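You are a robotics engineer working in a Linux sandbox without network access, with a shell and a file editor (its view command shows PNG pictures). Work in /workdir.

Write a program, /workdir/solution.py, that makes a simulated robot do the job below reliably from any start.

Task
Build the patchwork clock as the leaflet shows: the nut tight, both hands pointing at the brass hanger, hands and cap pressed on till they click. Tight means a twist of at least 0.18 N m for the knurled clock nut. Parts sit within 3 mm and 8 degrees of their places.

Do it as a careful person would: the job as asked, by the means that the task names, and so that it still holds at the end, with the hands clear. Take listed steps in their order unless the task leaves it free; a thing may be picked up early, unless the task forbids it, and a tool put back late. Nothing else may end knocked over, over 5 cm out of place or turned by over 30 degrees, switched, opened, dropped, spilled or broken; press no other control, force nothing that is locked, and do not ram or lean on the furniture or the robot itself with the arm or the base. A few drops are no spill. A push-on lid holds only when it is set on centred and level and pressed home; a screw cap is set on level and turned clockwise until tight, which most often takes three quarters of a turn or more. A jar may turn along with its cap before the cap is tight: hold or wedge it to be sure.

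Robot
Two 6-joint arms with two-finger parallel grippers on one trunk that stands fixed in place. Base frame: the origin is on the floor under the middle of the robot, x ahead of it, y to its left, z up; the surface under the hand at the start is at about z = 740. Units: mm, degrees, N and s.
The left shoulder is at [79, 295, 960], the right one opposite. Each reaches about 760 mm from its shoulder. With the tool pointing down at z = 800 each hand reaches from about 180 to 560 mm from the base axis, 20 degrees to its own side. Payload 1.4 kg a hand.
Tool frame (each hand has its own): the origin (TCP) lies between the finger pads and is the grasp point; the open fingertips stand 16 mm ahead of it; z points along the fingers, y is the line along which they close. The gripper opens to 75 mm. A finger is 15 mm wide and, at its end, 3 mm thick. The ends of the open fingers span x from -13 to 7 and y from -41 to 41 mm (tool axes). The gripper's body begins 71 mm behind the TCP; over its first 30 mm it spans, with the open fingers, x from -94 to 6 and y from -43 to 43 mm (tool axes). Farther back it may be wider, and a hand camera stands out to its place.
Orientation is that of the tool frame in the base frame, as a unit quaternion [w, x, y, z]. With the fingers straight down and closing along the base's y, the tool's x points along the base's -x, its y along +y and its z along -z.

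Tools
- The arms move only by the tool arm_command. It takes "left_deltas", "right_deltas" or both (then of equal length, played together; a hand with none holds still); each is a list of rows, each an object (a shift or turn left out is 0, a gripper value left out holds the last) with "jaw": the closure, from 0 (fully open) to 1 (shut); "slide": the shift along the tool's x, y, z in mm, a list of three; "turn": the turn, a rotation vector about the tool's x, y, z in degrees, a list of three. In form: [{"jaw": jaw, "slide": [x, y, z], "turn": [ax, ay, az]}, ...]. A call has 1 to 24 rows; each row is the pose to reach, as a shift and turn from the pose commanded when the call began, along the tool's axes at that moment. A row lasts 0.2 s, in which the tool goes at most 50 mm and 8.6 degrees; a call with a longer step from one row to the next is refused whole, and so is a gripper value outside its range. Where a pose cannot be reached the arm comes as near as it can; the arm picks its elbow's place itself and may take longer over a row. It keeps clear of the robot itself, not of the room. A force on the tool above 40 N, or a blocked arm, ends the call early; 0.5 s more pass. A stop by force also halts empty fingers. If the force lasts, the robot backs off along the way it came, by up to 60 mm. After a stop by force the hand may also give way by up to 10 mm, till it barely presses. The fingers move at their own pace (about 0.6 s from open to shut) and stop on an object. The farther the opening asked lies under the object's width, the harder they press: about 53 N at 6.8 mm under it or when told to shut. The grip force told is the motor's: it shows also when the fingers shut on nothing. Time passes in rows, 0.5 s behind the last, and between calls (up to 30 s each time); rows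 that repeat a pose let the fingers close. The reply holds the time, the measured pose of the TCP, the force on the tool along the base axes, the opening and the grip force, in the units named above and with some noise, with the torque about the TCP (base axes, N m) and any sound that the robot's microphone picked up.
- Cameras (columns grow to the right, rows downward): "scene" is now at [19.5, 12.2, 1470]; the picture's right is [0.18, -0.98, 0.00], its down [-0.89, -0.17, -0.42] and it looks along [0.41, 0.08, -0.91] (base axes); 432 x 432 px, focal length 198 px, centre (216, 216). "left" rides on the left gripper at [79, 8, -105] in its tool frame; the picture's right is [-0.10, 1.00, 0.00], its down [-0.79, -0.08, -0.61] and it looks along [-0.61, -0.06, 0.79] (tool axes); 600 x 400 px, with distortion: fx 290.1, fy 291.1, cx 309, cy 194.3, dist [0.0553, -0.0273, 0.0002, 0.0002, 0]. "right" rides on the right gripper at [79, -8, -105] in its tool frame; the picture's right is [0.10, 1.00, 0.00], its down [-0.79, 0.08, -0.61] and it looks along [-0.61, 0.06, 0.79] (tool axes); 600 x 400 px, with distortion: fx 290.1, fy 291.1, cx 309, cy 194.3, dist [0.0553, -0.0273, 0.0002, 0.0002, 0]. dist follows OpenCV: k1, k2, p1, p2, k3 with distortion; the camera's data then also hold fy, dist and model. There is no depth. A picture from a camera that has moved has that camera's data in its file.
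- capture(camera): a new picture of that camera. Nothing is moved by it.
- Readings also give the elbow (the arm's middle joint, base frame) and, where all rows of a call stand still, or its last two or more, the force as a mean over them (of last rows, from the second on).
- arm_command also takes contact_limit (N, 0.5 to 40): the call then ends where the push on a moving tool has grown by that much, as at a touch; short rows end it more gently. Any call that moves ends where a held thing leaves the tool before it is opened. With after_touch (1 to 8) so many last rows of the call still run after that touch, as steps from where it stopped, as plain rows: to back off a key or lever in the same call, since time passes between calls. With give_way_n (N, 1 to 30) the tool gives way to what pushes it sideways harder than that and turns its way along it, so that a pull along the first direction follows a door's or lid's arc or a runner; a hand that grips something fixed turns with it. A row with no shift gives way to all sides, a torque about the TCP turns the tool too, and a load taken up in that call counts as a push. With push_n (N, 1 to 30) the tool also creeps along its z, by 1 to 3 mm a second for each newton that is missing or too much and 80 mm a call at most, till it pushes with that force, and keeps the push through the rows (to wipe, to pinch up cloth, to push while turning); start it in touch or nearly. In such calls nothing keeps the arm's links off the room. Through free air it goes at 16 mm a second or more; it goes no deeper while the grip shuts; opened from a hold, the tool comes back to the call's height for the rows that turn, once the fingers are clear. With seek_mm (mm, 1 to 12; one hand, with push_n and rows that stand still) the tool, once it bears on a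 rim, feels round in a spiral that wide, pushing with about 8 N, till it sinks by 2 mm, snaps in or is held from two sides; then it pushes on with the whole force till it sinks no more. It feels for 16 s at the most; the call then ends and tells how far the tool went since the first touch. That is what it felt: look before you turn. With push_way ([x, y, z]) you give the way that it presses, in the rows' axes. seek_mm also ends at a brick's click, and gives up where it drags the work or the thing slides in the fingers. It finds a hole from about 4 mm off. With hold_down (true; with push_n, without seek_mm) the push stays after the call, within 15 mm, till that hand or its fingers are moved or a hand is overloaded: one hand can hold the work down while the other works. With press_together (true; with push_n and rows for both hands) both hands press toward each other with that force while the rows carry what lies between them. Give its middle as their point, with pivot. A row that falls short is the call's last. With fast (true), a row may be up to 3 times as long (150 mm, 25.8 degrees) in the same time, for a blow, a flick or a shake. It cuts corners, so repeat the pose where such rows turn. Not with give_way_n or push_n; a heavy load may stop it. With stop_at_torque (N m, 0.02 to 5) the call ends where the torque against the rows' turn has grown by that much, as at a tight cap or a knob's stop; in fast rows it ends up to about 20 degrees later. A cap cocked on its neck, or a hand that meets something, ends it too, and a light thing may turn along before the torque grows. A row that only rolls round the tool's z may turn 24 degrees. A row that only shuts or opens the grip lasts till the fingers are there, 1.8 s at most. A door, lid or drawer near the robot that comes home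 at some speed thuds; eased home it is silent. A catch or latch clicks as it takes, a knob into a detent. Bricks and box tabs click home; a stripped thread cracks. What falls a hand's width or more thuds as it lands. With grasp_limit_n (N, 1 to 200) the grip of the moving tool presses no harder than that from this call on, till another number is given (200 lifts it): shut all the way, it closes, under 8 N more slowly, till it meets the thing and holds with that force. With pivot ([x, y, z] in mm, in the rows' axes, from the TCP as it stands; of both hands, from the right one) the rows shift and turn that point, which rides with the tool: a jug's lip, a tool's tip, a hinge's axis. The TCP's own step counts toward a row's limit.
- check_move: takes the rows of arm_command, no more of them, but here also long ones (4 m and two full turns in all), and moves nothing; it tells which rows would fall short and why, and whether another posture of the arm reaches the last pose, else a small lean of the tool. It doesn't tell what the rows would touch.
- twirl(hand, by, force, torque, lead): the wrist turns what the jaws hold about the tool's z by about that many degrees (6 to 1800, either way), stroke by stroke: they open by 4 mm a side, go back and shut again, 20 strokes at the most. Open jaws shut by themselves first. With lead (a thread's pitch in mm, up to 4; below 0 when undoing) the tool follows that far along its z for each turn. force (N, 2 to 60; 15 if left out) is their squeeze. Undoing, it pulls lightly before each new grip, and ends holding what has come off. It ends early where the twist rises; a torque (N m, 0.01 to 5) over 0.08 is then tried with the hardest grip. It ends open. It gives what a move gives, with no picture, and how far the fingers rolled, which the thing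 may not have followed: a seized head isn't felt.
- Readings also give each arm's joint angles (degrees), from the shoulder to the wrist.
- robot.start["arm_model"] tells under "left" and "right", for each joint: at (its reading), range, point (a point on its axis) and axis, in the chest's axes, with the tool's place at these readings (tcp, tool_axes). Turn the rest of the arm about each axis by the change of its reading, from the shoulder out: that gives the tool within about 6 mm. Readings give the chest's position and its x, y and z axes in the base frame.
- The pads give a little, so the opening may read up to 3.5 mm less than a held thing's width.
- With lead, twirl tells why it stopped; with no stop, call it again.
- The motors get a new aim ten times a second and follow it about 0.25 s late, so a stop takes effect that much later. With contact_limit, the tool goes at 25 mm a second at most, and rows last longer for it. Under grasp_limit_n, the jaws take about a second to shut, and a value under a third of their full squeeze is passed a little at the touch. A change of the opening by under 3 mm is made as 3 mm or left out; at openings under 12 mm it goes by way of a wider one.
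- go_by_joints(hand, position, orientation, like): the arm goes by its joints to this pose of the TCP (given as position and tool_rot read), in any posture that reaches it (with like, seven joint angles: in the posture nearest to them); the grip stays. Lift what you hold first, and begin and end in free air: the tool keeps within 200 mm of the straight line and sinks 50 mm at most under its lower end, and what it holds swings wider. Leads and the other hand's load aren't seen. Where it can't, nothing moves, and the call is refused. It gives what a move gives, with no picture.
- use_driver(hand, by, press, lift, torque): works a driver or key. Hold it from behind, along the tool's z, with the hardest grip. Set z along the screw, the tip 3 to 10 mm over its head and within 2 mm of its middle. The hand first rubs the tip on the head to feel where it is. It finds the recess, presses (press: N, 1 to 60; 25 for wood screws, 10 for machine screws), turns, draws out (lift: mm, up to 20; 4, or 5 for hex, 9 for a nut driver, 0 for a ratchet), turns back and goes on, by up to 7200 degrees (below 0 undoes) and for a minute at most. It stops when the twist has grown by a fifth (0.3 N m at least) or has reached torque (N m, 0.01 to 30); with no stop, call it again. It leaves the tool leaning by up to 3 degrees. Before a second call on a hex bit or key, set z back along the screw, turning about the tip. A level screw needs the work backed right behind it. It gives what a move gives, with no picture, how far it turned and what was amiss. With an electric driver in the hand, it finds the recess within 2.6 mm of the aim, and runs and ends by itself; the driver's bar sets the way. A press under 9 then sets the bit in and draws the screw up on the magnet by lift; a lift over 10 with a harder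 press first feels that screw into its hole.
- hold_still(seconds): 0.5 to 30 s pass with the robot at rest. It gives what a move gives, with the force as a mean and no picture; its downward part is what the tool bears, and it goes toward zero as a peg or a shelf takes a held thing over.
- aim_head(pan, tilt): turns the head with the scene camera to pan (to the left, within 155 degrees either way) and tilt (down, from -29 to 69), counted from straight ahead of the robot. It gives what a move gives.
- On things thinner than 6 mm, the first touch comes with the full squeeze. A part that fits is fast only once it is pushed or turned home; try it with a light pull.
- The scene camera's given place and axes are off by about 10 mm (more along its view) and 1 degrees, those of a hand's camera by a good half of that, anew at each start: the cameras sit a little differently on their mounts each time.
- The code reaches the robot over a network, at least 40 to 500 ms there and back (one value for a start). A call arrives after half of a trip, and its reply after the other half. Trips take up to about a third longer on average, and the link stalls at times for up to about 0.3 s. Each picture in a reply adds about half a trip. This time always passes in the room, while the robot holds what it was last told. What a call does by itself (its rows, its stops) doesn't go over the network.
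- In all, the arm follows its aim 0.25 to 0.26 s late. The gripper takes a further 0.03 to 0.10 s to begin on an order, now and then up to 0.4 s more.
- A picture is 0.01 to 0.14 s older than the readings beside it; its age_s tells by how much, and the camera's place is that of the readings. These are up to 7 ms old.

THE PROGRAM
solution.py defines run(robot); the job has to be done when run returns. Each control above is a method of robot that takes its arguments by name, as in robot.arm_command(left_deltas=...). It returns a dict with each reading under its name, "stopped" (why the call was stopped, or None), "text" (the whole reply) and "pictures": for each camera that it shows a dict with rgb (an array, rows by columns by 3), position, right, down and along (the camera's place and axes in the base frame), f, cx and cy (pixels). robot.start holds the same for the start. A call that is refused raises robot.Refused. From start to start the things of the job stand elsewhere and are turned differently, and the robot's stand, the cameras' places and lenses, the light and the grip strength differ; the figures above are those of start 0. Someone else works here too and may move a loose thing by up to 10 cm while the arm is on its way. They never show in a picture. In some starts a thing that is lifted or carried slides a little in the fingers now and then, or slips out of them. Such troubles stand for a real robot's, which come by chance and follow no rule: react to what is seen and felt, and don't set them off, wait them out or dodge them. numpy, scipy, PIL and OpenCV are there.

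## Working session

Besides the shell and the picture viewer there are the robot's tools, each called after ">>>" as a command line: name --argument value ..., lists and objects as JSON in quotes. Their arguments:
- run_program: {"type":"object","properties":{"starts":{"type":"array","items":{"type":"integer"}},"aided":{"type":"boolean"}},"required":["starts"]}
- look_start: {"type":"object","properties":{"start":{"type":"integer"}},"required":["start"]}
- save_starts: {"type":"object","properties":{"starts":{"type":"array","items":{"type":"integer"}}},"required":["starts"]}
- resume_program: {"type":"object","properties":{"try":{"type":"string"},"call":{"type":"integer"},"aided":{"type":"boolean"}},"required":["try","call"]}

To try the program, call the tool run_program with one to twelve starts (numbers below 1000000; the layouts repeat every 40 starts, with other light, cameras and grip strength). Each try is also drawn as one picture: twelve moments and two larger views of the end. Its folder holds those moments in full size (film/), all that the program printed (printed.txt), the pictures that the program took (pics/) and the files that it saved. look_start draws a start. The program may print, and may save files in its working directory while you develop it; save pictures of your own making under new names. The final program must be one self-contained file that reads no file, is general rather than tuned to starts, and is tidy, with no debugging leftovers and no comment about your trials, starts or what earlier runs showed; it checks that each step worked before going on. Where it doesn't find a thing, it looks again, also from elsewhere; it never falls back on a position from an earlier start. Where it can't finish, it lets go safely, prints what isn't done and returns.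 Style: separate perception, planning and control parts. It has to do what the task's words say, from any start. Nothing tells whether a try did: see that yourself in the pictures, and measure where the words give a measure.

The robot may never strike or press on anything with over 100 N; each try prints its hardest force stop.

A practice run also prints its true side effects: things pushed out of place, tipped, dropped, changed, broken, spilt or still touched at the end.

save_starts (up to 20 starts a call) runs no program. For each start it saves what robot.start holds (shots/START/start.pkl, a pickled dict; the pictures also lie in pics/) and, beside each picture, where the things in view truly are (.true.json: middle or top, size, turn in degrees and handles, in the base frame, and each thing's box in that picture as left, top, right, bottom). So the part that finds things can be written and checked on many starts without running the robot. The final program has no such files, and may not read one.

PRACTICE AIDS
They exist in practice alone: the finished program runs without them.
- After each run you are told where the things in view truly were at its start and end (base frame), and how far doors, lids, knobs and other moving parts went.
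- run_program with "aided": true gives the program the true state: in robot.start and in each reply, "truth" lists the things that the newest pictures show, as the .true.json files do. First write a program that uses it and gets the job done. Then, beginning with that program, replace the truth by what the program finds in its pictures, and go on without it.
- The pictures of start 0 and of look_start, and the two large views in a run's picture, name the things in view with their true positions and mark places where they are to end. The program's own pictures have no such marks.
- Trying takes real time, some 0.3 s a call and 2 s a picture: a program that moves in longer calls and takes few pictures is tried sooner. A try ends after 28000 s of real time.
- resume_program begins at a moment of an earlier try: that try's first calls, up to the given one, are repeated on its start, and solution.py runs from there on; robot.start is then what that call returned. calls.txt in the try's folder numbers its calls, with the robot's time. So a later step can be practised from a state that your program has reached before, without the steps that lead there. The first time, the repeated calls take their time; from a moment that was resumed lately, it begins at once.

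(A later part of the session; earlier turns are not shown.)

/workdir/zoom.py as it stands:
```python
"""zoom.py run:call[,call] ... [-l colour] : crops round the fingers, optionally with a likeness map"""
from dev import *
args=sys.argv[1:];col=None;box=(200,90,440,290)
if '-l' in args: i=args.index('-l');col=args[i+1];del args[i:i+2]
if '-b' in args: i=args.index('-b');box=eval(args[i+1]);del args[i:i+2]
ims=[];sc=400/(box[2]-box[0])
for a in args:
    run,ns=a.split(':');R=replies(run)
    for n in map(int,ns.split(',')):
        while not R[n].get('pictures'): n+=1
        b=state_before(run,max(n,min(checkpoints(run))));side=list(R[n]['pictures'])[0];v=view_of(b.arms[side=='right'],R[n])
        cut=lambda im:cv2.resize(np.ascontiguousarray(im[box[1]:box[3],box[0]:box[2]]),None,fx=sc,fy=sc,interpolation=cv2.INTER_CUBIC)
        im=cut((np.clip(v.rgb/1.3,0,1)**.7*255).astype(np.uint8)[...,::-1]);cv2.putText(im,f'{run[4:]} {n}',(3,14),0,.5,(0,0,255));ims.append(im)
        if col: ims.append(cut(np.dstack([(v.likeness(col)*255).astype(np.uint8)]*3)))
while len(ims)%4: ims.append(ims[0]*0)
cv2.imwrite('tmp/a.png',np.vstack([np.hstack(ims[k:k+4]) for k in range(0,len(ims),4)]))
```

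View /workdir/tmp/a.png

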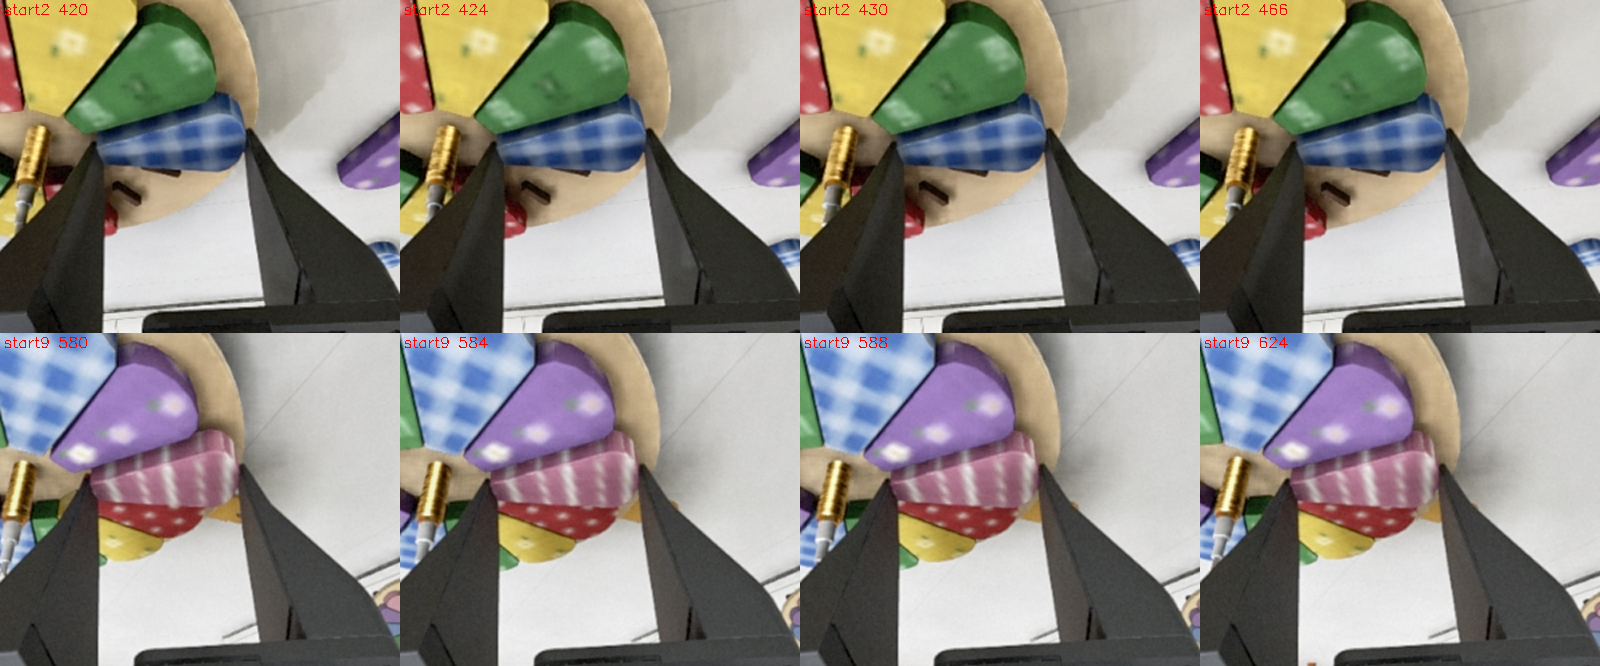

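```bash
cd /workdir; python ent.py 036 9 "hand|nut|cap" 11 | cut -c1-110
```

```text
== 0 1020 hour hand left lean 5 q [-20,38,3,45,3,-41]
    1050   0.9   0.2  63.4 r -0.8  1.5 -2.3 T  1.5 -0.5   64 y-2 t0
    1052   1.0   1.9  57.3 r  0.0  0.5  0.2 T  0.6  1.8   58 y-0 t2
    1054   0.9   0.7  53.5 r  0.1 -0.3  0.1 T  0.5  0.8   54 y-0 t2
    1060  -6.9  -2.6  30.1 r -6.8 14.8  5.4 T  0.5 -0.2   30 y-0 t2
    1064   2.4   2.4  65.2 r  3.3 -9.9 -5.1 T  1.5  1.2   70 y-4 t17
    1066  -0.7  -2.7  59.7 r  0.3 -0.4  0.7 T -0.6 -3.2   62 y-0 t7
    1068  -0.5  -0.1  50.7 r  0.4  0.3  0.6 T -0.5 -0.2   52 y-0 t7
    1072  -8.7  -2.6  44.8 r  6.5 -13.6  0.1 T -1.5  0.9   40 y-0 t7 >  1.7  0.5 p1.2
    1074  -6.8  -1.9  42.7 r  6.0 -13.0 -0.6 T -1.5  0.9   40 y-0 t6 >  1.7  0.5 p1.8
    1118  -2.2  -2.4  37.5 r -0.8 -2.3  6.9 T  1.6  1.0   38 y 2 t3 >  1.5  0.9 p2.6
    TROUBLE in pass_step the hour hand does not go ont
== 0 1228 minute hand left lean 5 q [-22,38,0,46,0,-3]
    1259  -5.3   3.8  64.2 r  0.1  0.9 -1.6 T -12.5 -0.2   30 y-0 t0
    1261  -2.2   2.1  59.4 r  0.1  0.9 -0.4 T -12.5 -0.2   30 y-0 t0
    1263   0.2   0.9  53.4 r -0.2 -0.1  1.2 T -12.5 -0.2   30 y-0 t0
    1266   1.3   0.4  50.0 r -0.3 -0.5  1.2 T -12.5 -0.2   30 y-0 t0 > -1.1 -1.4 p1.2
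    1270  -1.8  -0.7  45.4 r  0.3  0.3  0.4 T -12.5 -0.2   30 y-0 t0 >  1.6  0.7 p1.2
    1272  -1.7  -0.6  45.5 r -0.2  0.5  0.4 T -12.5 -0.2   30 y-0 t0 >  1.6  0.7 p1.7
    1274  -0.2   0.1  45.5 r -0.6  0.4  0.7 T -12.5 -0.2   30 y-0 t0 >  1.4  1.2 p2.0
    1276  -0.0   0.6  45.5 r -0.7  0.4  0.8 T -12.5 -0.2   30 y-0 t0 >  0.3 -1.8 p2.3
    1278  -0.1   0.6  45.5 r -0.8  0.5  0.9 T -12.5 -0.2   30 y-0 t0 >  0.3 -1.8 p2.6
    1316  -0.1   0.1  45.5 r -0.8  0.5  1.5 T -13.5 -0.2   30 y-0 t0 >  0.8 -1.6 p2.6
    TROUBLE in pass_step the minute hand does not go o
== 0 1346 minute hand left lean -10 q [-22,54,-25,71,-0,-2]
    1367  -0.0  -2.6  65.3 r  0.3 -0.6  1.5 T -13.5 -0.2   30 y-0 t0
    1369   0.5  -0.1  60.7 r -0.1 -0.4  0.3 T -13.5 -0.2   30 y-0 t0
    1371   0.9   0.8  54.2 r -0.1 -0.2  0.3 T -13.5 -0.2   30 y-0 t0
    1374   2.8  -0.1  50.5 r -0.7 -1.4  0.4 T -13.5 -0.2   30 y-0 t0 > -1.7 -0.6 p1.2
    1378  -1.0  -1.0  45.4 r -0.2  0.0 -0.0 T -13.5 -0.2   30 y-0 t0 >  1.2  1.3 p1.2
    1380  -0.7  -0.7  45.5 r -0.5  0.0  0.2 T -13.5 -0.2   30 y-0 t0 >  1.2  1.3 p1.6
    1382   0.1   0.3  45.5 r -0.7  0.1  0.3 T -13.5 -0.2   30 y-0 t0 >  0.1 -1.8 p1.8
    1384   0.1   0.1  45.5 r -0.7  0.1  0.3 T -13.5 -0.2   30 y-0 t0 >  0.1 -1.8 p2.1
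    1386  -0.1  -0.6  45.5 r -0.8  0.2 -0.0 T -13.5 -0.2   30 y-0 t0 >  1.4  1.2 p2.3
    1394   0.2   0.5  45.5 r -0.7  0.1 -0.1 T -13.5  0.8   30 y-0 t0 > -1.8 -0.1 p2.6
    1398  -1.0  -0.2  38.8 r -0.4  1.0 -0.2 T -12.5  0.8   30 y-0 t0
== 1 946 hour hand right lean 5 q [41,40,-1,46,-1,17]
    964   0.7   2.7  67.8 r  0.0  0.7 -3.8 T  0.7  3.3   68 y-5 t1
    966   1.2  -0.2  58.0 r -0.2  0.5 -0.1 T  0.5 -0.2   58 y-1 t1
    968   0.4  -0.7  52.5 r  0.1 -0.1 -0.0 T  0.4 -1.2   54 y-1 t2
    973  -4.4  -3.6  43.1 r  4.8 -10.9 -0.3 T  0.5 -0.2   38 y-1 t2 >  0.3  1.8 p1.2
    975  -0.6  -1.9  37.4 r  4.8 -11.3  1.4 T  0.5 -0.2   38 y-1 t2 >  0.3  1.8 p1.8
    977   0.9   0.4  37.6 r  4.9 -11.3 -1.4 T  0.6  0.8   38 y-1 t2 > -1.8  0.1 p2.0
    979  -3.5  -1.8  40.3 r  5.4 -12.5  0.5 T -1.4  1.0   38 y-1 t2 >  0.8  1.6 p2.0
    981  -4.0  -1.9  41.8 r  7.8 -17.6 -0.5 T -1.4  1.0   38 y-1 t2 >  0.6  1.7 p2.4
    983  -1.3  -0.5  37.4 r  7.7 -17.8  0.3 T -1.4  1.0   38 y-1 t2 >  1.4  1.2 p2.6
    1019  -1.3  -0.7  37.5 r  8.1 -19.2  0.5 T -0.3  1.6   38 y 0 t2 >  0.8  1.6 p2.6
    TROUBLE in pass_step the hour hand does not go ont
== 4 1625 hour hand left lean 5 q [-31,37,4,44,2,-25]
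    1654  -1.0   4.9  64.0 r  1.5  2.0  5.1 T -0.7  5.0   64 y 6 t1
    1656   1.1   0.7  59.1 r  0.1 -0.0  0.7 T  1.0  1.2   60 y 1 t2
    1658   1.1   0.7  53.9 r -0.0 -0.1 -0.1 T  0.8  0.2   54 y 1 t2
    1663  -0.6  -0.0  36.3 r -5.0 -11.0  2.0 T -1.4  0.1   38 y-0 t1 >  1.8 -0.2 p1.2
    1665  -1.3   0.6  37.6 r -5.3 -11.1  2.0 T -1.4  0.1   38 y-0 t1 >  1.7 -0.5 p1.7
    1667  -1.5   1.4  39.6 r -7.8 -16.4  3.1 T -0.4 -0.5   38 y 1 t2 > -0.2 -1.8 p2.0
    1669  -0.2   0.5  37.5 r -7.8 -16.5  3.5 T -0.4 -0.5   38 y 1 t2 > -0.2 -1.8 p2.3
    1671  -0.6   0.3  37.4 r -7.8 -16.8  3.9 T -0.4 -0.2   38 y-0 t1 >  1.7 -0.5 p2.6
    1673  -0.5   0.6  37.6 r -8.0 -17.1  3.7 T -0.4 -0.2   38 y-0 t1 >  0.6 -1.7 p2.6
    1699  -0.3   0.6  37.5 r -7.6 -19.0  3.0 T  0.6 -0.4   38 y-0 t1 >  0.3 -1.8 p2.6
    1701  -0.4   0.5  37.5 r -7.6 -19.1  3.1 T  0.3 -1.3   38 y-0 t1 >  0.3 -1.8
== 5 1263 hour hand left lean 5 q [-36,36,6,43,2,-28]
    1285  -1.4   2.2  65.9 r  1.9  3.4  0.6 T -0.7  2.4   66 y 2 t1
    1287   3.4   1.0  61.3 r -0.8 -0.4  0.5 T  3.9  0.3   62 y 2 t3
    1289   1.7   0.7  53.9 r -0.2  0.0  0.5 T  2.0  1.1   56 y 1 t3
    1293   2.2   0.1  45.0 r -0.5 -0.4  0.6 T  1.8  0.1   46 y 1 t3 > -1.7 -0.6 p1.2
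    1295   1.7   0.2  45.4 r  0.1  0.4  0.3 T  1.8  0.1   46 y 1 t3 > -1.7 -0.6 p1.7
    1299  -0.2  -0.8  37.4 r  0.9  2.1 -1.1 T -0.6 -1.0   38 y-0 t2 >  0.8  1.6 p1.2
    1301   0.2   0.1  37.5 r  0.9  2.9 -0.7 T  0.6 -0.3   38 y-0 t2 > -1.7 -0.6 p1.4
    1305  -5.0   2.1  28.3 r  2.5 11.9 -7.5 T -0.4 -0.4   30 y 1 t1
    1309   2.4  -0.7  65.0 r -0.9 -7.6  8.9 T  1.5 -0.9   70 y10 t13
    1357   9.0  -1.2  26.8 r -7.0 -24.9 13.7 T 20.2 -3.9   28 y11 t17
    TROUBLE in fit_on_shaft the hour hand does not go 
== 5 1385 hour hand left lean 5 q [-35,34,9,43,3,-42]
    1414   0.1  -0.2  66.3 r  0.3  0.5 -0.4 T -0.4  0.6   66 y-1 t1
    1416  -0.1   0.1  59.1 r -0.1  0.2  0.2 T -0.4  0.2   60 y-0 t0
    1418   0.6   0.8  52.3 r  0.1 -0.3 -0.3 T -0.2  1.2   54 y-0 t1
    1422   3.9   0.5  31.8 r  1.0 -2.6  0.6 T -0.2  1.2   38 y-0 t1 >  0.8 -1.6 p1.2
    1424   4.3   0.5  31.6 r  0.7 -2.5  0.3 T -0.2  1.2   38 y-0 t1 >  0.6 -1.7 p1.6
    1426   4.6  -0.8  31.6 r  1.1 -2.0  0.2 T  0.6  0.0   36 y-0 t0 >  1.4  1.2 p1.9
    1430   6.1  -0.2  29.4 r  1.4  6.1 -0.1 T  0.6  0.0   30 y-0 t1
    1434   1.2   3.4  64.5 r  0.3  0.7  0.4 T -5.0  3.0   66 y-0 t5
    1436   0.6   0.1  58.0 r  0.1 -0.0 -0.1 T -5.5  0.0   60 y-0 t6
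    1487   0.5  -0.4  50.4 r -0.7  1.5  1.3 T -4.4  0.5   52 y 1 t5 > -1.1 -1.4 p2.6
    TROUBLE in pass_step the hour hand does not go ont
== 5 1520 hour hand left lean 0 q [-44,29,19,42,0,109]
    1536   0.6   0.5  67.5 r  1.4 -0.4 -1.4 T -0.4  0.9   68 y-2 t1
    1538  -0.2  -1.1  60.4 r -0.2  0.1  0.1 T -0.4  0.6   62 y-1 t1
    1540  -0.5   0.5  52.9 r -0.4 -0.4  0.0 T -1.2  1.7   54 y-1 t1
    1546   1.3  -0.1  36.5 r -1.2 -1.6  0.1 T  0.6  0.4   38 y-1 t2 > -1.8 -0.1 p1.2
    1548   0.7   0.2  36.6 r -0.5 -2.5 -0.3 T -0.4  0.6   38 y-1 t2 > -1.7 -0.6 p1.7
    1550   1.0   0.1  37.2 r  0.4 -4.1  0.0 T -0.4  0.6   38 y-1 t2 > -1.8 -0.4 p2.1
    1552   0.7   0.2  37.4 r  0.8 -4.3 -0.4 T -0.6 -0.4   38 y-1 t2 > -1.7 -0.6 p2.5
    1554  -0.1  -0.1  37.4 r  1.3 -4.5 -0.7 T -1.5  0.1   38 y-2 t2 >  0.6  1.7 p2.6
    1556   0.2   1.2  37.3 r  1.6 -4.2 -0.5 T -1.4  1.1   38 y-2 t2 > -1.1 -1.4 p2.6
    1592  -0.2  -0.2  37.3 r  7.3 -5.0 -3.1 T -1.7 -0.5   38 y-3 t3 > -1.7 -0.6 p2.6
    TROUBLE in pass_step the hour hand does not go ont
== 5 1620 hour hand left lean 5 q [-38,34,9,42,2,-24]
    1655   0.3   1.0  68.0 r  0.7  2.0 -0.5 T -0.4 -0.1   68 y 1 t0
    1657   1.3   0.9  60.5 r  0.2  0.5  0.2 T  0.7  0.4   62 y 2 t2
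    1659  -1.6   0.8  51.8 r  0.2  0.0  0.1 T -2.4  0.2   52 y 1 t2
    1663  -0.7  -0.5  36.7 r  0.5 -0.2  0.6 T -1.5 -0.9   38 y 1 t2 >  1.7  0.5 p1.2
    1667  -9.2   4.0  35.2 r  1.6  8.0 -4.2 T -0.4 -0.4   30 y 2 t1
    1671   8.3  -0.5  63.3 r  0.1 -2.7  3.3 T  8.9 -1.1   66 y 6 t9
    1673   0.1  -0.1  58.7 r  0.1 -0.6  0.2 T  0.6 -0.9   60 y 3 t6
    1675  -1.9  -1.7  52.9 r  0.1  0.4 -0.6 T -0.7 -2.4   54 y 2 t6
    1678   0.2  -0.2  46.4 r  0.1  0.3 -0.6 T  1.4 -1.7   48 y 2 t5 > -1.8 -0.4 p1.2
    1698  -0.8   0.3  37.5 r  1.1  2.3  0.4 T -0.3  0.6   38 y 2 t3 >  1.8 -0.2 p2.6
    1700  -0.6   0.4  37.5 r  1.1  2.3  0.4 T -0.3  0.6   38 y 2 t3 >  1.8 -0.2 p2.6
== 6 824 hour hand left lean 5 q [-26,38,3,44,1,-8]
    850  -1.4   0.6  66.7 r  0.8  2.1  2.4 T -1.5 -0.1   66 y 3 t1
    852  -0.5   1.9  57.7 r -0.0  0.0  0.3 T -0.5  1.6   58 y 1 t2
    854   0.6   1.3  55.7 r -0.1 -0.3  0.1 T  0.5  0.9   56 y 0 t2
    861  -4.5   1.9  28.6 r  1.7  5.4 -5.9 T  0.5 -0.1   30 y 0 t2
    865   1.8  -1.0  67.1 r -0.9 -2.7  4.4 T  0.6 -0.9   70 y 5 t7
    867  -0.9   0.0  57.4 r -0.0 -0.2 -0.4 T -1.5 -0.4   60 y 1 t4
    869   0.4  -1.3  53.8 r -0.1 -0.2 -0.4 T -0.5 -1.4   56 y 1 t4
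    875   0.9  -0.7  37.1 r -0.5 -0.7 -0.6 T  0.5 -1.1   38 y 0 t5 > -0.7  1.7 p1.2
    877   0.6  -0.5  37.5 r -0.5 -0.4 -0.7 T  0.5 -1.1   38 y 0 t5 > -0.7  1.7 p1.6
    931  -2.6   1.8  37.5 r -1.5 -1.9 -0.5 T -0.4  1.5   38 y 1 t6 >  1.4 -1.2 p2.6
    TROUBLE in sight_plate the plate is not where it w
== 6 961 hour hand left lean 5 q [-27,42,-5,47,0,-3]
    987  -0.6   4.2  64.9 r  1.3  2.5  2.3 T -1.0  4.1   64 y 4 t1
    989   1.3   3.9  57.3 r  0.1 -0.0  1.4 T  1.1  4.0   58 y 2 t2
    991   0.8   2.0  53.4 r -0.1 -0.1  0.2 T  0.3  2.3   54 y 1 t2
    994   2.6   1.1  50.3 r -0.3 -0.4 -0.0 T  2.4  1.5   52 y 1 t2 > -0.7 -1.7 p1.2
    998  -1.7  -1.7  45.3 r  0.8  1.5 -1.5 T -1.2 -2.6   46 y-0 t2 >  1.2  1.3 p1.2
    1000  -1.6  -1.2  45.5 r  0.6  2.3 -1.6 T -0.3 -1.5   46 y-0 t2 >  1.2  1.3 p1.8
    1004  -3.0   2.9  41.4 r -3.4 -8.1  2.5 T  0.4  1.6   38 y-0 t2 >  0.3 -1.8 p1.2
    1006  -2.5   2.5  40.7 r -5.1 -11.9  4.0 T  0.4  1.6   38 y-0 t2 >  0.3 -1.8 p1.7
    1008  -0.9   0.7  37.5 r -5.0 -12.3  3.0 T  0.5  0.6   38 y-0 t2 >  1.0 -1.5 p2.1
    1050  -0.7   0.8  37.5 r -5.9 -15.9  1.4 T -0.4 -0.1   38 y-1 t1 >  0.6 -1.7 p2.6
    TROUBLE in pass_step the hour hand does not go ont
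== 6 1200 minute hand left lean -5 q [-25,51,-21,64,-2,-20]
    1220   2.6  -2.8  66.8 r -0.5  0.9  1.9 T -13.5  0.5   30 y-0 t0
    1222   0.1   1.1  57.3 r  0.0 -0.2  0.8 T -13.5  0.5   30 y-0 t0
    1224   1.0   0.1  55.4 r  0.1 -0.4  0.1 T -13.5  0.5   30 y-0 t0
    1228   0.4   0.0  45.1 r  0.1 -0.5 -0.0 T 21.9 25.7   20 y-131 t0 > -1.1 -1.4 p1.2
    1230  -0.2  -0.5  45.4 r  0.0 -0.5 -0.2 T 21.9 25.7   20 y-131 t0 >  0.6  1.7 p1.4
    1232  -0.4  -0.1  45.5 r -0.1 -0.4 -0.1 T 21.9 25.7   20 y-131 t0 >  1.0  1.5 p1.7
    1234  -0.4  -0.1  45.5 r -0.3 -0.3  0.1 T -13.5  0.5   30 y-0 t0 >  1.2  1.3 p2.0
    1236  -0.5  -0.0  45.5 r -0.5 -0.3  0.1 T -13.5  0.5   30 y-0 t0 >  1.4  1.2 p2.3
    1238  -0.1   0.2  45.5 r -0.5 -0.1  0.2 T -13.5  0.5   30 y-0 t0 >  0.8 -1.6 p2.6
    1274   0.0   0.1  45.5 r -2.6  0.4  0.9 T 22.0 24.7   20 y-131 t0 >  1.4  1.2 p2.6
    TROUBLE in pass_step the minute hand does not go o
== 8 1222 hour hand left lean 5 q [-21,37,4,45,-4,49]
    1247   6.4   0.7  66.5 r  0.9 -0.4 -2.0 T  5.5  0.1   66 y-3 t1
    1249   2.7  -3.1  60.7 r  0.1 -0.4  0.3 T  2.5 -2.6   60 y-1 t0
    1251   0.9  -0.9  53.3 r -0.3  0.4  0.2 T  0.5 -0.6   54 y-1 t1
    1256  -1.4   0.2  36.8 r -0.7 -0.7 -0.7 T -1.5  0.4   36 y-1 t1 >  1.6 -0.7 p1.2
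    1258  -0.8   0.3  37.3 r -0.1 -1.9 -0.4 T -1.5  0.4   36 y-1 t1 >  1.6 -0.7 p1.6
    1260   0.8  -0.6  37.2 r  0.1 -2.0 -0.1 T  0.5 -0.6   36 y-1 t1 > -1.8 -0.1 p1.7
    1262   0.8  -0.5  37.2 r  0.4 -2.1 -0.1 T -0.5 -0.6   36 y-1 t1 > -1.8 -0.1 p2.1
    1264   0.4  -0.2  37.2 r  0.6 -2.5 -0.2 T -0.5 -0.6   36 y-1 t1 > -1.8 -0.4 p2.5
    1266   0.6  -0.1  37.3 r  0.7 -2.9 -0.2 T -0.5 -0.6   36 y-1 t1 > -1.7 -0.6 p2.6
    1302   0.7   0.1  37.3 r  2.2 -4.2 -0.7 T -0.5  0.4   38 y-1 t2 > -1.6 -0.8 p2.6
    TROUBLE in pass_step the hour hand does not go ont
== 8 1330 hour hand left lean 5 q [-22,36,6,46,-5,68]
    1353   4.2  -0.5  64.8 r  0.7 -1.0 -3.0 T  3.5 -0.9   66 y-3 t1
    1355   0.6  -1.4  59.3 r -0.0 -0.2  0.2 T  0.5 -2.0   60 y 0 t1
    1357   0.1  -0.7  53.8 r -0.2 -0.1  0.3 T -0.5 -1.0   54 y 0 t1
    1361  -0.8  -2.4  44.8 r -1.2 -0.2  0.1 T -0.5 -3.0   44 y 0 t2 > -0.7  1.7 p1.2
    1363  -0.1   1.1  45.0 r -0.5 -1.6 -0.2 T -0.5  1.4   44 y-1 t1 > -1.8 -0.4 p1.3
    1368  -0.6  -0.2  37.6 r -1.6 -2.4 -0.4 T -1.5  0.4   36 y-1 t2 >  1.8  0.0 p1.2
    1370  -0.3   0.1  37.3 r -1.7 -2.1 -0.2 T -1.5  0.4   36 y-1 t2 >  1.7 -0.5 p1.5
    1372   1.9   0.6  37.1 r -1.5 -2.4  0.0 T  1.5  1.0   36 y 0 t1 > -1.5 -1.1 p1.5
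    1374   1.9   0.4  37.4 r -1.6 -2.6  0.1 T  0.5  0.0   36 y 0 t2 > -1.5 -1.1 p2.0
    1414   0.6  -0.1  37.3 r -3.3 -3.7 -0.9 T -0.5  0.4   38 y-1 t1 > -1.5  1.1 p2.6
    TROUBLE in pass_step the hour hand does not go ont
== 8 1442 hour hand left lean 5 q [-23,35,8,47,-5,87]
    1467   1.9  -0.3  67.2 r  0.6 -0.5  1.6 T  0.5  0.3   68 y 2 t1
    1469   0.9   0.2  58.4 r -0.1  0.2  0.1 T -0.5  1.0   58 y 0 t0
    1471   0.6  -0.7  55.6 r -0.2  0.3  0.1 T -0.5  0.0   56 y 0 t0
    1476  -0.8  -1.9  45.1 r -1.3 -0.1 -0.3 T -1.5 -1.0   46 y 0 t1 > -0.4  1.8 p1.2
    1478  -0.3  -1.3  45.6 r -1.2 -0.5 -0.8 T -1.5  0.0   46 y 0 t1 > -0.7  1.7 p1.7
    1482  -0.4  -0.3  37.4 r -0.8 -1.1 -0.4 T -1.5  0.0   38 y 0 t1 >  1.8  0.2 p1.2
    1484  -0.2  -0.4  37.5 r -0.7 -1.2 -0.4 T -1.5  0.0   38 y 0 t1 >  1.7  0.5 p1.5
    1486   0.3  -0.0  37.4 r -0.6 -1.3 -0.5 T -1.5  0.0   38 y 0 t1 > -1.5  1.1 p1.7
    1488   0.0   0.3  37.5 r -0.6 -1.4 -0.5 T -1.5  0.0   38 y 0 t1 >  1.5 -0.9 p2.0
    1528  -0.0  -0.5  37.5 r  0.2 -2.3 -0.8 T -1.5  0.0   38 y 0 t2 > -1.5  1.1 p2.6
    TROUBLE in pass_step the hour hand does not go ont
== 8 1558 hour hand left lean 20 q [-17,29,17,31,-16,51]
    1580   1.5  -1.2  67.9 r  0.5 -0.7 -1.5 T  0.5 -1.3   68 y-2 t1
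    1582  -0.4  -2.9  60.6 r -0.4 -0.1  0.0 T -1.5 -2.6   60 y-1 t1
    1584  -0.4  -1.4  54.7 r -0.1  0.1 -0.0 T -1.5 -0.6   54 y-1 t0
    1588  -0.3  -1.6  45.4 r -0.6  0.2  0.2 T -1.5 -1.6   46 y-1 t1 > -0.9  1.6 p1.2
    1590  -0.2  -1.6  45.4 r -0.5  0.1  0.3 T -1.5 -1.6   46 y-1 t1 > -0.9  1.6 p1.7
    1592   0.1   0.2  45.1 r -0.0 -0.3  0.3 T -1.5  0.4   44 y-1 t0 > -1.7  0.6 p1.9
    1594   0.6   0.4  45.5 r  0.2 -0.6  0.4 T -1.5  0.4   44 y-1 t0 > -1.7  0.6 p2.3
    1598   0.2  -0.3  37.8 r  0.4 -0.6  0.2 T -1.5  0.4   38 y-1 t1 > -0.9  1.6 p1.2
    1600  -0.2  -0.5  37.5 r  0.4 -0.3  0.1 T -1.5  0.4   38 y-1 t1 > -0.9  1.6 p1.5
    1608   1.6  -0.3  36.2 r  0.4 -0.6  0.1 T  0.5  0.4   36 y-1 t1 > -1.7  0.6 p2.2
    1612   2.8   0.2  31.9 r  0.5 -2.2  0.2 T -0.5  0.4   30 y-1 t1
== 8 1651 minute hand left lean -5 q [-25,44,-8,57,4,45]
    1673  -2.5  -3.9  69.3 r -0.7  0.8 -1.9 T -13.5  0.6   30 y-1 t0
    1675  -1.1  -0.5  60.4 r -0.4  0.1 -0.2 T -13.5  0.6   30 y-1 t0
    1677  -1.8  -1.6  55.7 r -0.5  0.4 -0.2 T -13.5  0.6   30 y-1 t0
    1680  -1.4  -1.1  50.1 r -0.9  0.2 -0.4 T -13.5  0.6   30 y-1 t0 >  1.8  0.2 p1.2
    1684   1.8   0.2  45.2 r -0.1  0.4  0.6 T -12.5  0.6   30 y-1 t0 > -1.8 -0.1 p1.2
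    1686   0.4  -0.3  44.8 r -0.8  1.0  0.1 T 24.5 -22.8   20 y137 t0 > -1.7  0.6 p1.6
    1688   0.6  -0.3  45.3 r -1.5  2.0 -0.2 T 24.5 -22.8   20 y137 t0 > -1.7  0.6 p2.0
    1690   0.6  -0.3  45.2 r -2.1  3.0 -0.3 T 24.5 -22.8   20 y137 t0 > -1.7  0.6 p2.3
    1692   0.4  -0.2  45.6 r -2.6  3.6 -0.6 T 24.5 -22.8   20 y137 t0 > -1.6  0.8 p2.6
    1698   0.4  -0.2  45.4 r -3.3  4.9 -1.0 T 24.5 -22.8   20 y137 t0 > -1.6  0.8 p2.6
    1700  -0.2  -0.0  45.6 r -3.3  4.9 -1.4 T 24.5 -22.8   20 y137 t0 > -1.5  1.1 p2.6
== 9 1163 minute hand right lean -25 q [35,56,-23,65,24,70]
    1190  -0.1   0.1  62.9 r -0.6 -0.6  0.7 T -12.4  0.0   30 y 1 t0
    1192  -1.6   0.2  57.9 r -0.1 -0.0  0.3 T -12.4  0.0   30 y 1 t0
    1194   0.3  -0.9  50.7 r -0.3 -0.0  0.1 T -12.4  0.0   30 y 1 t0
    1197  -0.5  -1.0  46.4 r -0.2  2.1 -0.5 T -12.4  0.0   30 y 1 t0 >  0.1  1.8 p1.2
    1199  -0.6  -0.9  45.5 r -0.3  2.0 -0.2 T -12.4  0.0   30 y 1 t0 >  1.4  1.2 p1.6
    1201   0.5  -0.2  45.1 r  0.2  2.1  0.1 T -12.4  0.0   30 y 1 t0 > -1.6  0.8 p1.9
    1203   0.3  -0.0  45.5 r  0.1  2.0  0.4 T -12.4  0.0   30 y 1 t0 > -1.6  0.8 p2.2
    1205   0.4  -0.2  45.5 r  0.1  2.2  0.6 T -12.4  0.0   30 y 1 t0 > -1.6  0.8 p2.5
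    1208   4.2  -1.9  36.8 r  0.6  3.6  2.1 T -13.4 -0.3   30 y 1 t0
    1259   1.4  -2.1  45.5 r  0.6  2.4 -2.2 T -12.4  0.0   30 y 1 t0 > -1.1  1.4 p2.6
    TROUBLE in measure the minute hand does not show i
== 10 1094 hour hand left lean 5 q [-37,38,2,44,1,-14]
    1123  -9.6   6.4  64.5 r  1.6  3.1  3.4 T -10.3  6.1   64 y 4 t1
    1125   1.3   1.9  58.2 r  0.3  0.4  1.0 T  1.4  1.4   60 y 1 t3
    1127  -0.4   0.6  52.4 r  0.1  0.0  0.3 T -0.5  0.2   54 y 1 t3
    1131   1.7  -1.3  44.8 r -0.6 -1.1  0.3 T  1.7 -1.6   46 y 1 t4 > -0.4  1.8 p1.2
    1133   1.1  -1.1  45.4 r  0.1  0.3 -0.1 T  1.7 -1.6   46 y 1 t4 > -0.4  1.8 p1.7
    1137   0.8   1.1  37.3 r  1.5  2.2 -0.5 T  1.4  1.0   38 y 2 t2 > -0.9 -1.6 p1.2
    1139  -0.1   0.0  37.5 r  1.9  2.0 -0.1 T  0.6 -0.7   38 y 1 t2 > -0.4 -1.8 p1.5
    1141  -0.5  -0.7  37.5 r  2.5  2.3 -0.3 T  0.6 -0.7   38 y 1 t2 >  1.6  0.7 p1.6
    1143   0.3  -0.1  37.6 r  2.4  2.2 -0.5 T  0.6 -0.7   38 y 1 t2 > -1.8 -0.1 p1.8
    1219  -0.8   0.5  37.5 r  1.4 -0.5  6.5 T  0.5 -0.2   38 y 8 t5 >  1.8 -0.2 p2.6
    TROUBLE in pass_step the hour hand does not go ont
== 10 1248 hour hand left lean 5 q [-36,40,-1,47,2,-30]
    1274   0.5   0.3  65.1 r  0.2  1.3  3.6 T  1.4  0.3   66 y 4 t1
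    1276   2.2   1.1  57.6 r -0.1 -0.1  0.8 T  2.4  1.5   58 y 1 t1
    1278  -0.4   0.4  53.1 r  0.0 -0.3 -0.1 T  0.5  0.6   54 y-0 t1
    1284 -12.3   1.7  39.4 r -2.5 -0.1 -0.6 T  0.5  0.6   30 y-0 t1
    1288  13.2  -0.5  53.5 r  1.4 -2.0  0.7 T 11.6 -0.6   56 y 1 t2
    1290   2.5  -0.7  55.8 r  0.2 -0.8  0.2 T  0.5  0.6   60 y-0 t1
    1292  -2.4  -0.8  51.0 r  0.0  0.2 -0.0 T -4.5  0.1   54 y-0 t2
    1296   0.8   0.4  40.7 r -0.2 -0.0 -0.3 T -1.6  1.4   44 y-0 t2 > -1.8 -0.1 p1.2
    1298   2.8  -0.2  37.6 r -0.2 -1.6  0.0 T -1.6  1.4   44 y-0 t2 > -1.8 -0.1 p1.9
    1342   2.7  -0.2  37.5 r  1.0 -2.7 -0.2 T -1.6  1.8   44 y-1 t2 > -1.8  0.1 p2.6
    TROUBLE in pass_step the hour hand does not go ont
== 10 1370 hour hand left lean 5 q [-35,39,1,47,4,-49]
    1397   0.0   1.9  66.2 r -0.2  1.0  1.2 T  1.3  2.4   66 y 1 t1
    1399   0.6   3.8  57.2 r  0.1  0.4  0.8 T  1.0  4.4   58 y 1 t0
    1401   0.6   2.4  52.1 r -0.0 -0.1 -0.2 T  1.3  2.7   52 y-0 t0
    1404  -0.6   1.9  44.8 r  0.0  0.3  1.5 T  0.3  2.6   46 y-0 t0 >  0.3 -1.8 p1.2
    1408  -1.9  -1.5  37.5 r -0.3 -1.4 -1.6 T  0.7 -1.0   38 y-1 t1 >  1.4  1.2 p1.2
    1410   0.7  -0.9  37.6 r -1.3  0.4  0.4 T  1.6 -0.3   38 y-0 t1 > -0.9  1.6 p1.5
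    1412  -0.1   0.3  37.3 r -1.6  1.3  1.0 T  0.4  1.6   38 y-0 t1 >  1.5  0.9 p1.7
    1414  -0.2   0.1  37.5 r -2.0  1.5  1.5 T  0.4  1.6   36 y-0 t1 >  1.5  0.9 p2.0
    1416  -0.1   0.0  37.4 r -2.4  1.7  1.5 T  1.4  1.7   36 y-0 t2 >  1.4  1.2 p2.2
    1454  -1.4   0.2  37.5 r -3.8  0.0 -0.3 T  0.4  1.3   36 y 1 t5 >  1.7  0.5 p2.6
    TROUBLE in pass_step the hour hand does not go ont
== 10 1482 hour hand left lean 0 q [-37,46,-10,54,0,-10]
    1506  -0.9   3.4  64.9 r  1.1  2.7  3.5 T  0.1  2.8   64 y 5 t1
    1508   1.4   3.0  58.9 r -0.0  0.7  0.9 T  2.2  3.1   60 y 2 t2
    1510  -0.0   0.1  54.5 r -0.1  0.2  0.3 T  0.5  0.3   56 y 1 t3
    1515  -0.3   0.3  37.2 r -0.7 -1.4  0.3 T  0.5  0.3   38 y 1 t2 >  0.6 -1.7 p1.2
    1517  -0.3   0.4  37.4 r -0.1 -0.2 -0.0 T  0.5  0.3   38 y 1 t2 >  0.3 -1.8 p1.5
    1519  -0.4   0.1  37.5 r  0.5  0.9 -0.4 T  0.6 -0.7   38 y 1 t2 >  1.7  0.5 p1.8
    1521  -0.1  -0.0  37.4 r  1.1  2.1 -0.7 T  0.6 -0.7   38 y 1 t2 >  1.5  0.9 p2.1
    1523   0.3   0.4  37.5 r  1.2  2.7 -1.0 T  0.5  0.3   38 y 1 t3 > -0.2 -1.8 p2.3
    1525   0.3   0.4  37.5 r  1.4  3.1 -1.3 T  0.5  0.3   38 y 1 t3 > -0.4 -1.8 p2.6
    1561  -0.0  -0.3  37.5 r  1.6  4.4 -1.2 T  1.6 -0.6   38 y 1 t3 >  1.8  0.2 p2.6
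    TROUBLE in pass_step the hour hand does not go ont
== 10 1590 hour hand left lean 15 q [-39,32,12,31,3,-12]
    1615  -6.7  -1.6  62.9 r  1.2  2.2  0.8 T -6.4 -2.2   64 y 3 t1
    1617   0.7  -0.6  59.7 r -0.2 -0.0  0.1 T  1.6 -1.0   62 y 2 t3
    1619   0.3   0.6  54.5 r -0.3 -0.5 -0.0 T  0.5 -0.1   56 y 2 t4
    1624   0.8   0.5  36.9 r -0.8 -1.8  0.9 T  1.5  0.0   38 y 2 t3 > -0.4 -1.8 p1.2
    1626   0.1   1.0  37.5 r -0.4 -1.0  0.2 T  1.5  0.0   38 y 2 t3 > -0.4 -1.8 p1.6
    1628   0.0   0.8  37.5 r  0.1 -0.5  0.3 T  1.5  0.0   38 y 2 t3 > -0.4 -1.8 p2.0
    1630   0.1   0.8  37.5 r  0.2 -0.1 -0.2 T  1.5  0.0   38 y 2 t3 > -0.4 -1.8 p2.4
    1632  -0.1   0.2  37.5 r  0.3 -0.1 -0.4 T  0.6 -1.1   38 y 2 t3 > -0.2 -1.8 p2.6
    1634  -0.3  -0.1  37.5 r  0.3 -0.2 -0.5 T  0.6 -1.1   38 y 2 t3 >  1.7  0.5 p2.6
    1670  -0.1  -0.0  37.5 r  0.1  0.8 -0.0 T  0.6 -1.1   38 y 2 t3 >  1.7  0.5 p2.6
    TROUBLE in pass_step the hour hand does not go ont
== 12 1089 hour hand left lean 5 q [-17,40,-1,46,1,-11]
    1120  -0.3   3.3  63.9 r  0.3  0.5  3.9 T  0.0  3.3   64 y 4 t1
    1122   0.5   3.0  59.3 r  0.3  0.2 -0.0 T  1.2  2.8   60 y 0 t1
    1124   1.0   1.3  53.2 r  0.0  0.1 -0.0 T  1.3  1.8   54 y 0 t1
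    1128   1.4  -0.7  36.7 r -0.1  0.3  0.3 T  1.6 -0.1   38 y 0 t1 > -1.1  1.4 p1.2
    1130   0.7  -0.6  37.4 r -0.0  0.6  0.3 T  1.6 -0.1   38 y 0 t1 > -0.9  1.6 p1.6
    1132  -1.5   1.5  37.4 r  0.0  0.4  0.5 T  0.3  1.7   36 y 0 t1 >  0.6 -1.7 p1.5
    1134  -1.4   1.2  37.6 r  0.0  0.4  0.5 T  0.3  1.7   36 y 0 t1 >  0.6 -1.7 p2.1
    1136  -0.6   0.1  37.4 r -0.0 -0.1  0.4 T  1.4  0.9   36 y 0 t1 >  1.5  0.9 p2.4
    1138  -0.8   0.1  37.5 r -0.1 -0.2  0.6 T  1.4  0.9   36 y 0 t1 >  1.6  0.7 p2.6
    TROUBLE in set_hand the hour hand does not seem to
    TROUBLE in set_hand the hour hand does not seem to
```

```bash
cd /workdir; W=150 ./lg 036_start1 "fit|hold|on seat|line miss" 966 976;  python zoom.py 036_start1:968,973 036_start4:1658,1663 036_start0:1054,1060 036_start10:1278,1284 -b 220,90,420,260
```

```text
[966 2059s] fit plate ag 0.70 n 231 vis 0.26
[966 2059s] fit hour hand ag 1.00 n 44 vis 0.29 [ 0.73 0.15 -0.04] [-0.5 1.09 -3.57]
[966 2059s] hold [-0.84 -0.24 0.32] rv[ 0.19 -1.31 2.54] ag 1.00 w 15.5
[966 2059s] on seat [ 1.21 -0.17 57.97] rv[-0.24 0.45 -0.05] TRUE [ 0.5 -0.2 58.5] -1 tilt 1
[967 2062s] line miss [ 0.87 -0.92 -0.81 0.02 -0.18 -0.1 ] F [ 6.63 5.33 -0.59]
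[968 2062s] fit plate ag 0.75 n 253 vis 0.26
[968 2062s] fit hour hand ag 0.98 n 42 vis 0.28 [ 0.71 0.17 -0.03] [-0.41 0.88 -3.64]
[968 2062s] hold [-0.81 -0.26 0.31] rv[ 0.09 -1.09 2.62] ag 0.98 w 15.5
[968 2062s] on seat [ 0.4 -0.66 52.52] rv[ 0.09 -0.13 -0.02] TRUE [ 0.4 -1.2 53.5] -1 tilt 2
[969 2064s] line miss [-0.59 -1.04 -1.25 -0.23 0.25 -0.13] F [-0.39 -0.84 2.12]
[970 2067s] line miss [ 0.47 -0.19 0.86 0.15 -0.22 0.01] F [0.8 0.13 2.84]
[971 2069s] line miss [ 0.72 -0.12 1.43 -0.04 -0.01 -0. ] F [1.03 0.12 4.02]
[972 2071s] line miss [ 0.63 -0.01 5.78 0.03 -0.03 0.01] F [1.25 0.62 6.75]
[973 2071s] fit plate ag 0.69 n 246 vis 0.26
[973 2071s] fit plate ag 0.71 n 255 vis 0.26
[973 2071s] fit hour hand ag 0.49 n 19 vis 0.25 [0.18 0.13 0.03] [ 0.19 -0.47 -3.97]
[973 2071s] fit hour hand ag 0.62 n 26 vis 0.26 [-5.78 -2.61 0.75] [ 4.68 -10.6 -2.17]
[973 2071s] fit hour hand ag 0.52 n 22 vis 0.27 [-3.09 -0.94 1.74] [ 2.47 -6.35 -2.03]
[973 2071s] fit hour hand ag 0.30 n 13 vis 0.26 [-2.22 -1.77 1.72] [ 3.2 -6.79 0.57]
[973 2071s] fit hour hand ag 0.48 n 23 vis 0.31 [ 1.45 -0.22 -1.05] [ 3.34 -7.18 2.88]
[973 2071s] fit hour hand ag 0.62 n 31 vis 0.29 [-0.94 -1.55 7.02] [ 4.76 -10.65 -0.13]
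[973 2071s] fit hour hand ag 0.52 n 25 vis 0.31 [ 5.58 1.15 -0.05] [ 2.56 -5.28 4.38]
[973 2071s] hold [ 3.46 2.66 -7.18] rv[-4.42 9.66 2.77] ag 0.88 w 15.5
[973 2071s] on seat [-4.42 -3.61 43.13] rv[ 4.82 -10.89 -0.3 ] TRUE [ 0.5 -0.2 38.5] -1 tilt 2
[975 2074s] fit plate ag 0.67 n 241 vis 0.26
[975 2074s] fit plate ag 0.65 n 229 vis 0.26
[975 2074s] fit hour hand ag 0.43 n 21 vis 0.30 [-0.31 -0.53 -0.01] [ 0.12 -0.29 1.71]
[975 2074s] fit hour hand ag 0.46 n 21 vis 0.28 [-4.18 -1.95 1.74] [ 2.51 -5.52 -1.05]
[975 2074s] fit hour hand ag 0.45 n 20 vis 0.26 [-1.57 -0.85 0.67] [ 1.16 -2.08 1.49]
[975 2074s] fit hour hand ag 0.50 n 23 vis 0.26 [-0.19 -0.51 2.37] [ 1.11 -2.42 -0.03]
[975 2074s] fit hour hand ag 0.47 n 20 vis 0.26 [2.66 0.73 0.64] [0.32 0.15 2.29]
[975 2074s] fit hour hand ag 0.50 n 25 vis 0.29 [3.88 1.19 2.99] [ 2.77 -6.24 -0.79]
[975 2074s] fit hour hand ag 0.47 n 19 vis 0.32 [9.28 3.75 0.92] [-10.99 28.04 7.22]
[975 2074s] hold [ 0.93 1.7 -0.76] rv[-4.39 10.02 1.07] ag 0.79 w 15.5
[975 2074s] on seat [-0.58 -1.92 37.35] rv[ 4.79 -11.32 1.42] TRUE [ 0.5 -0.2 38.5] -1 tilt 2
```

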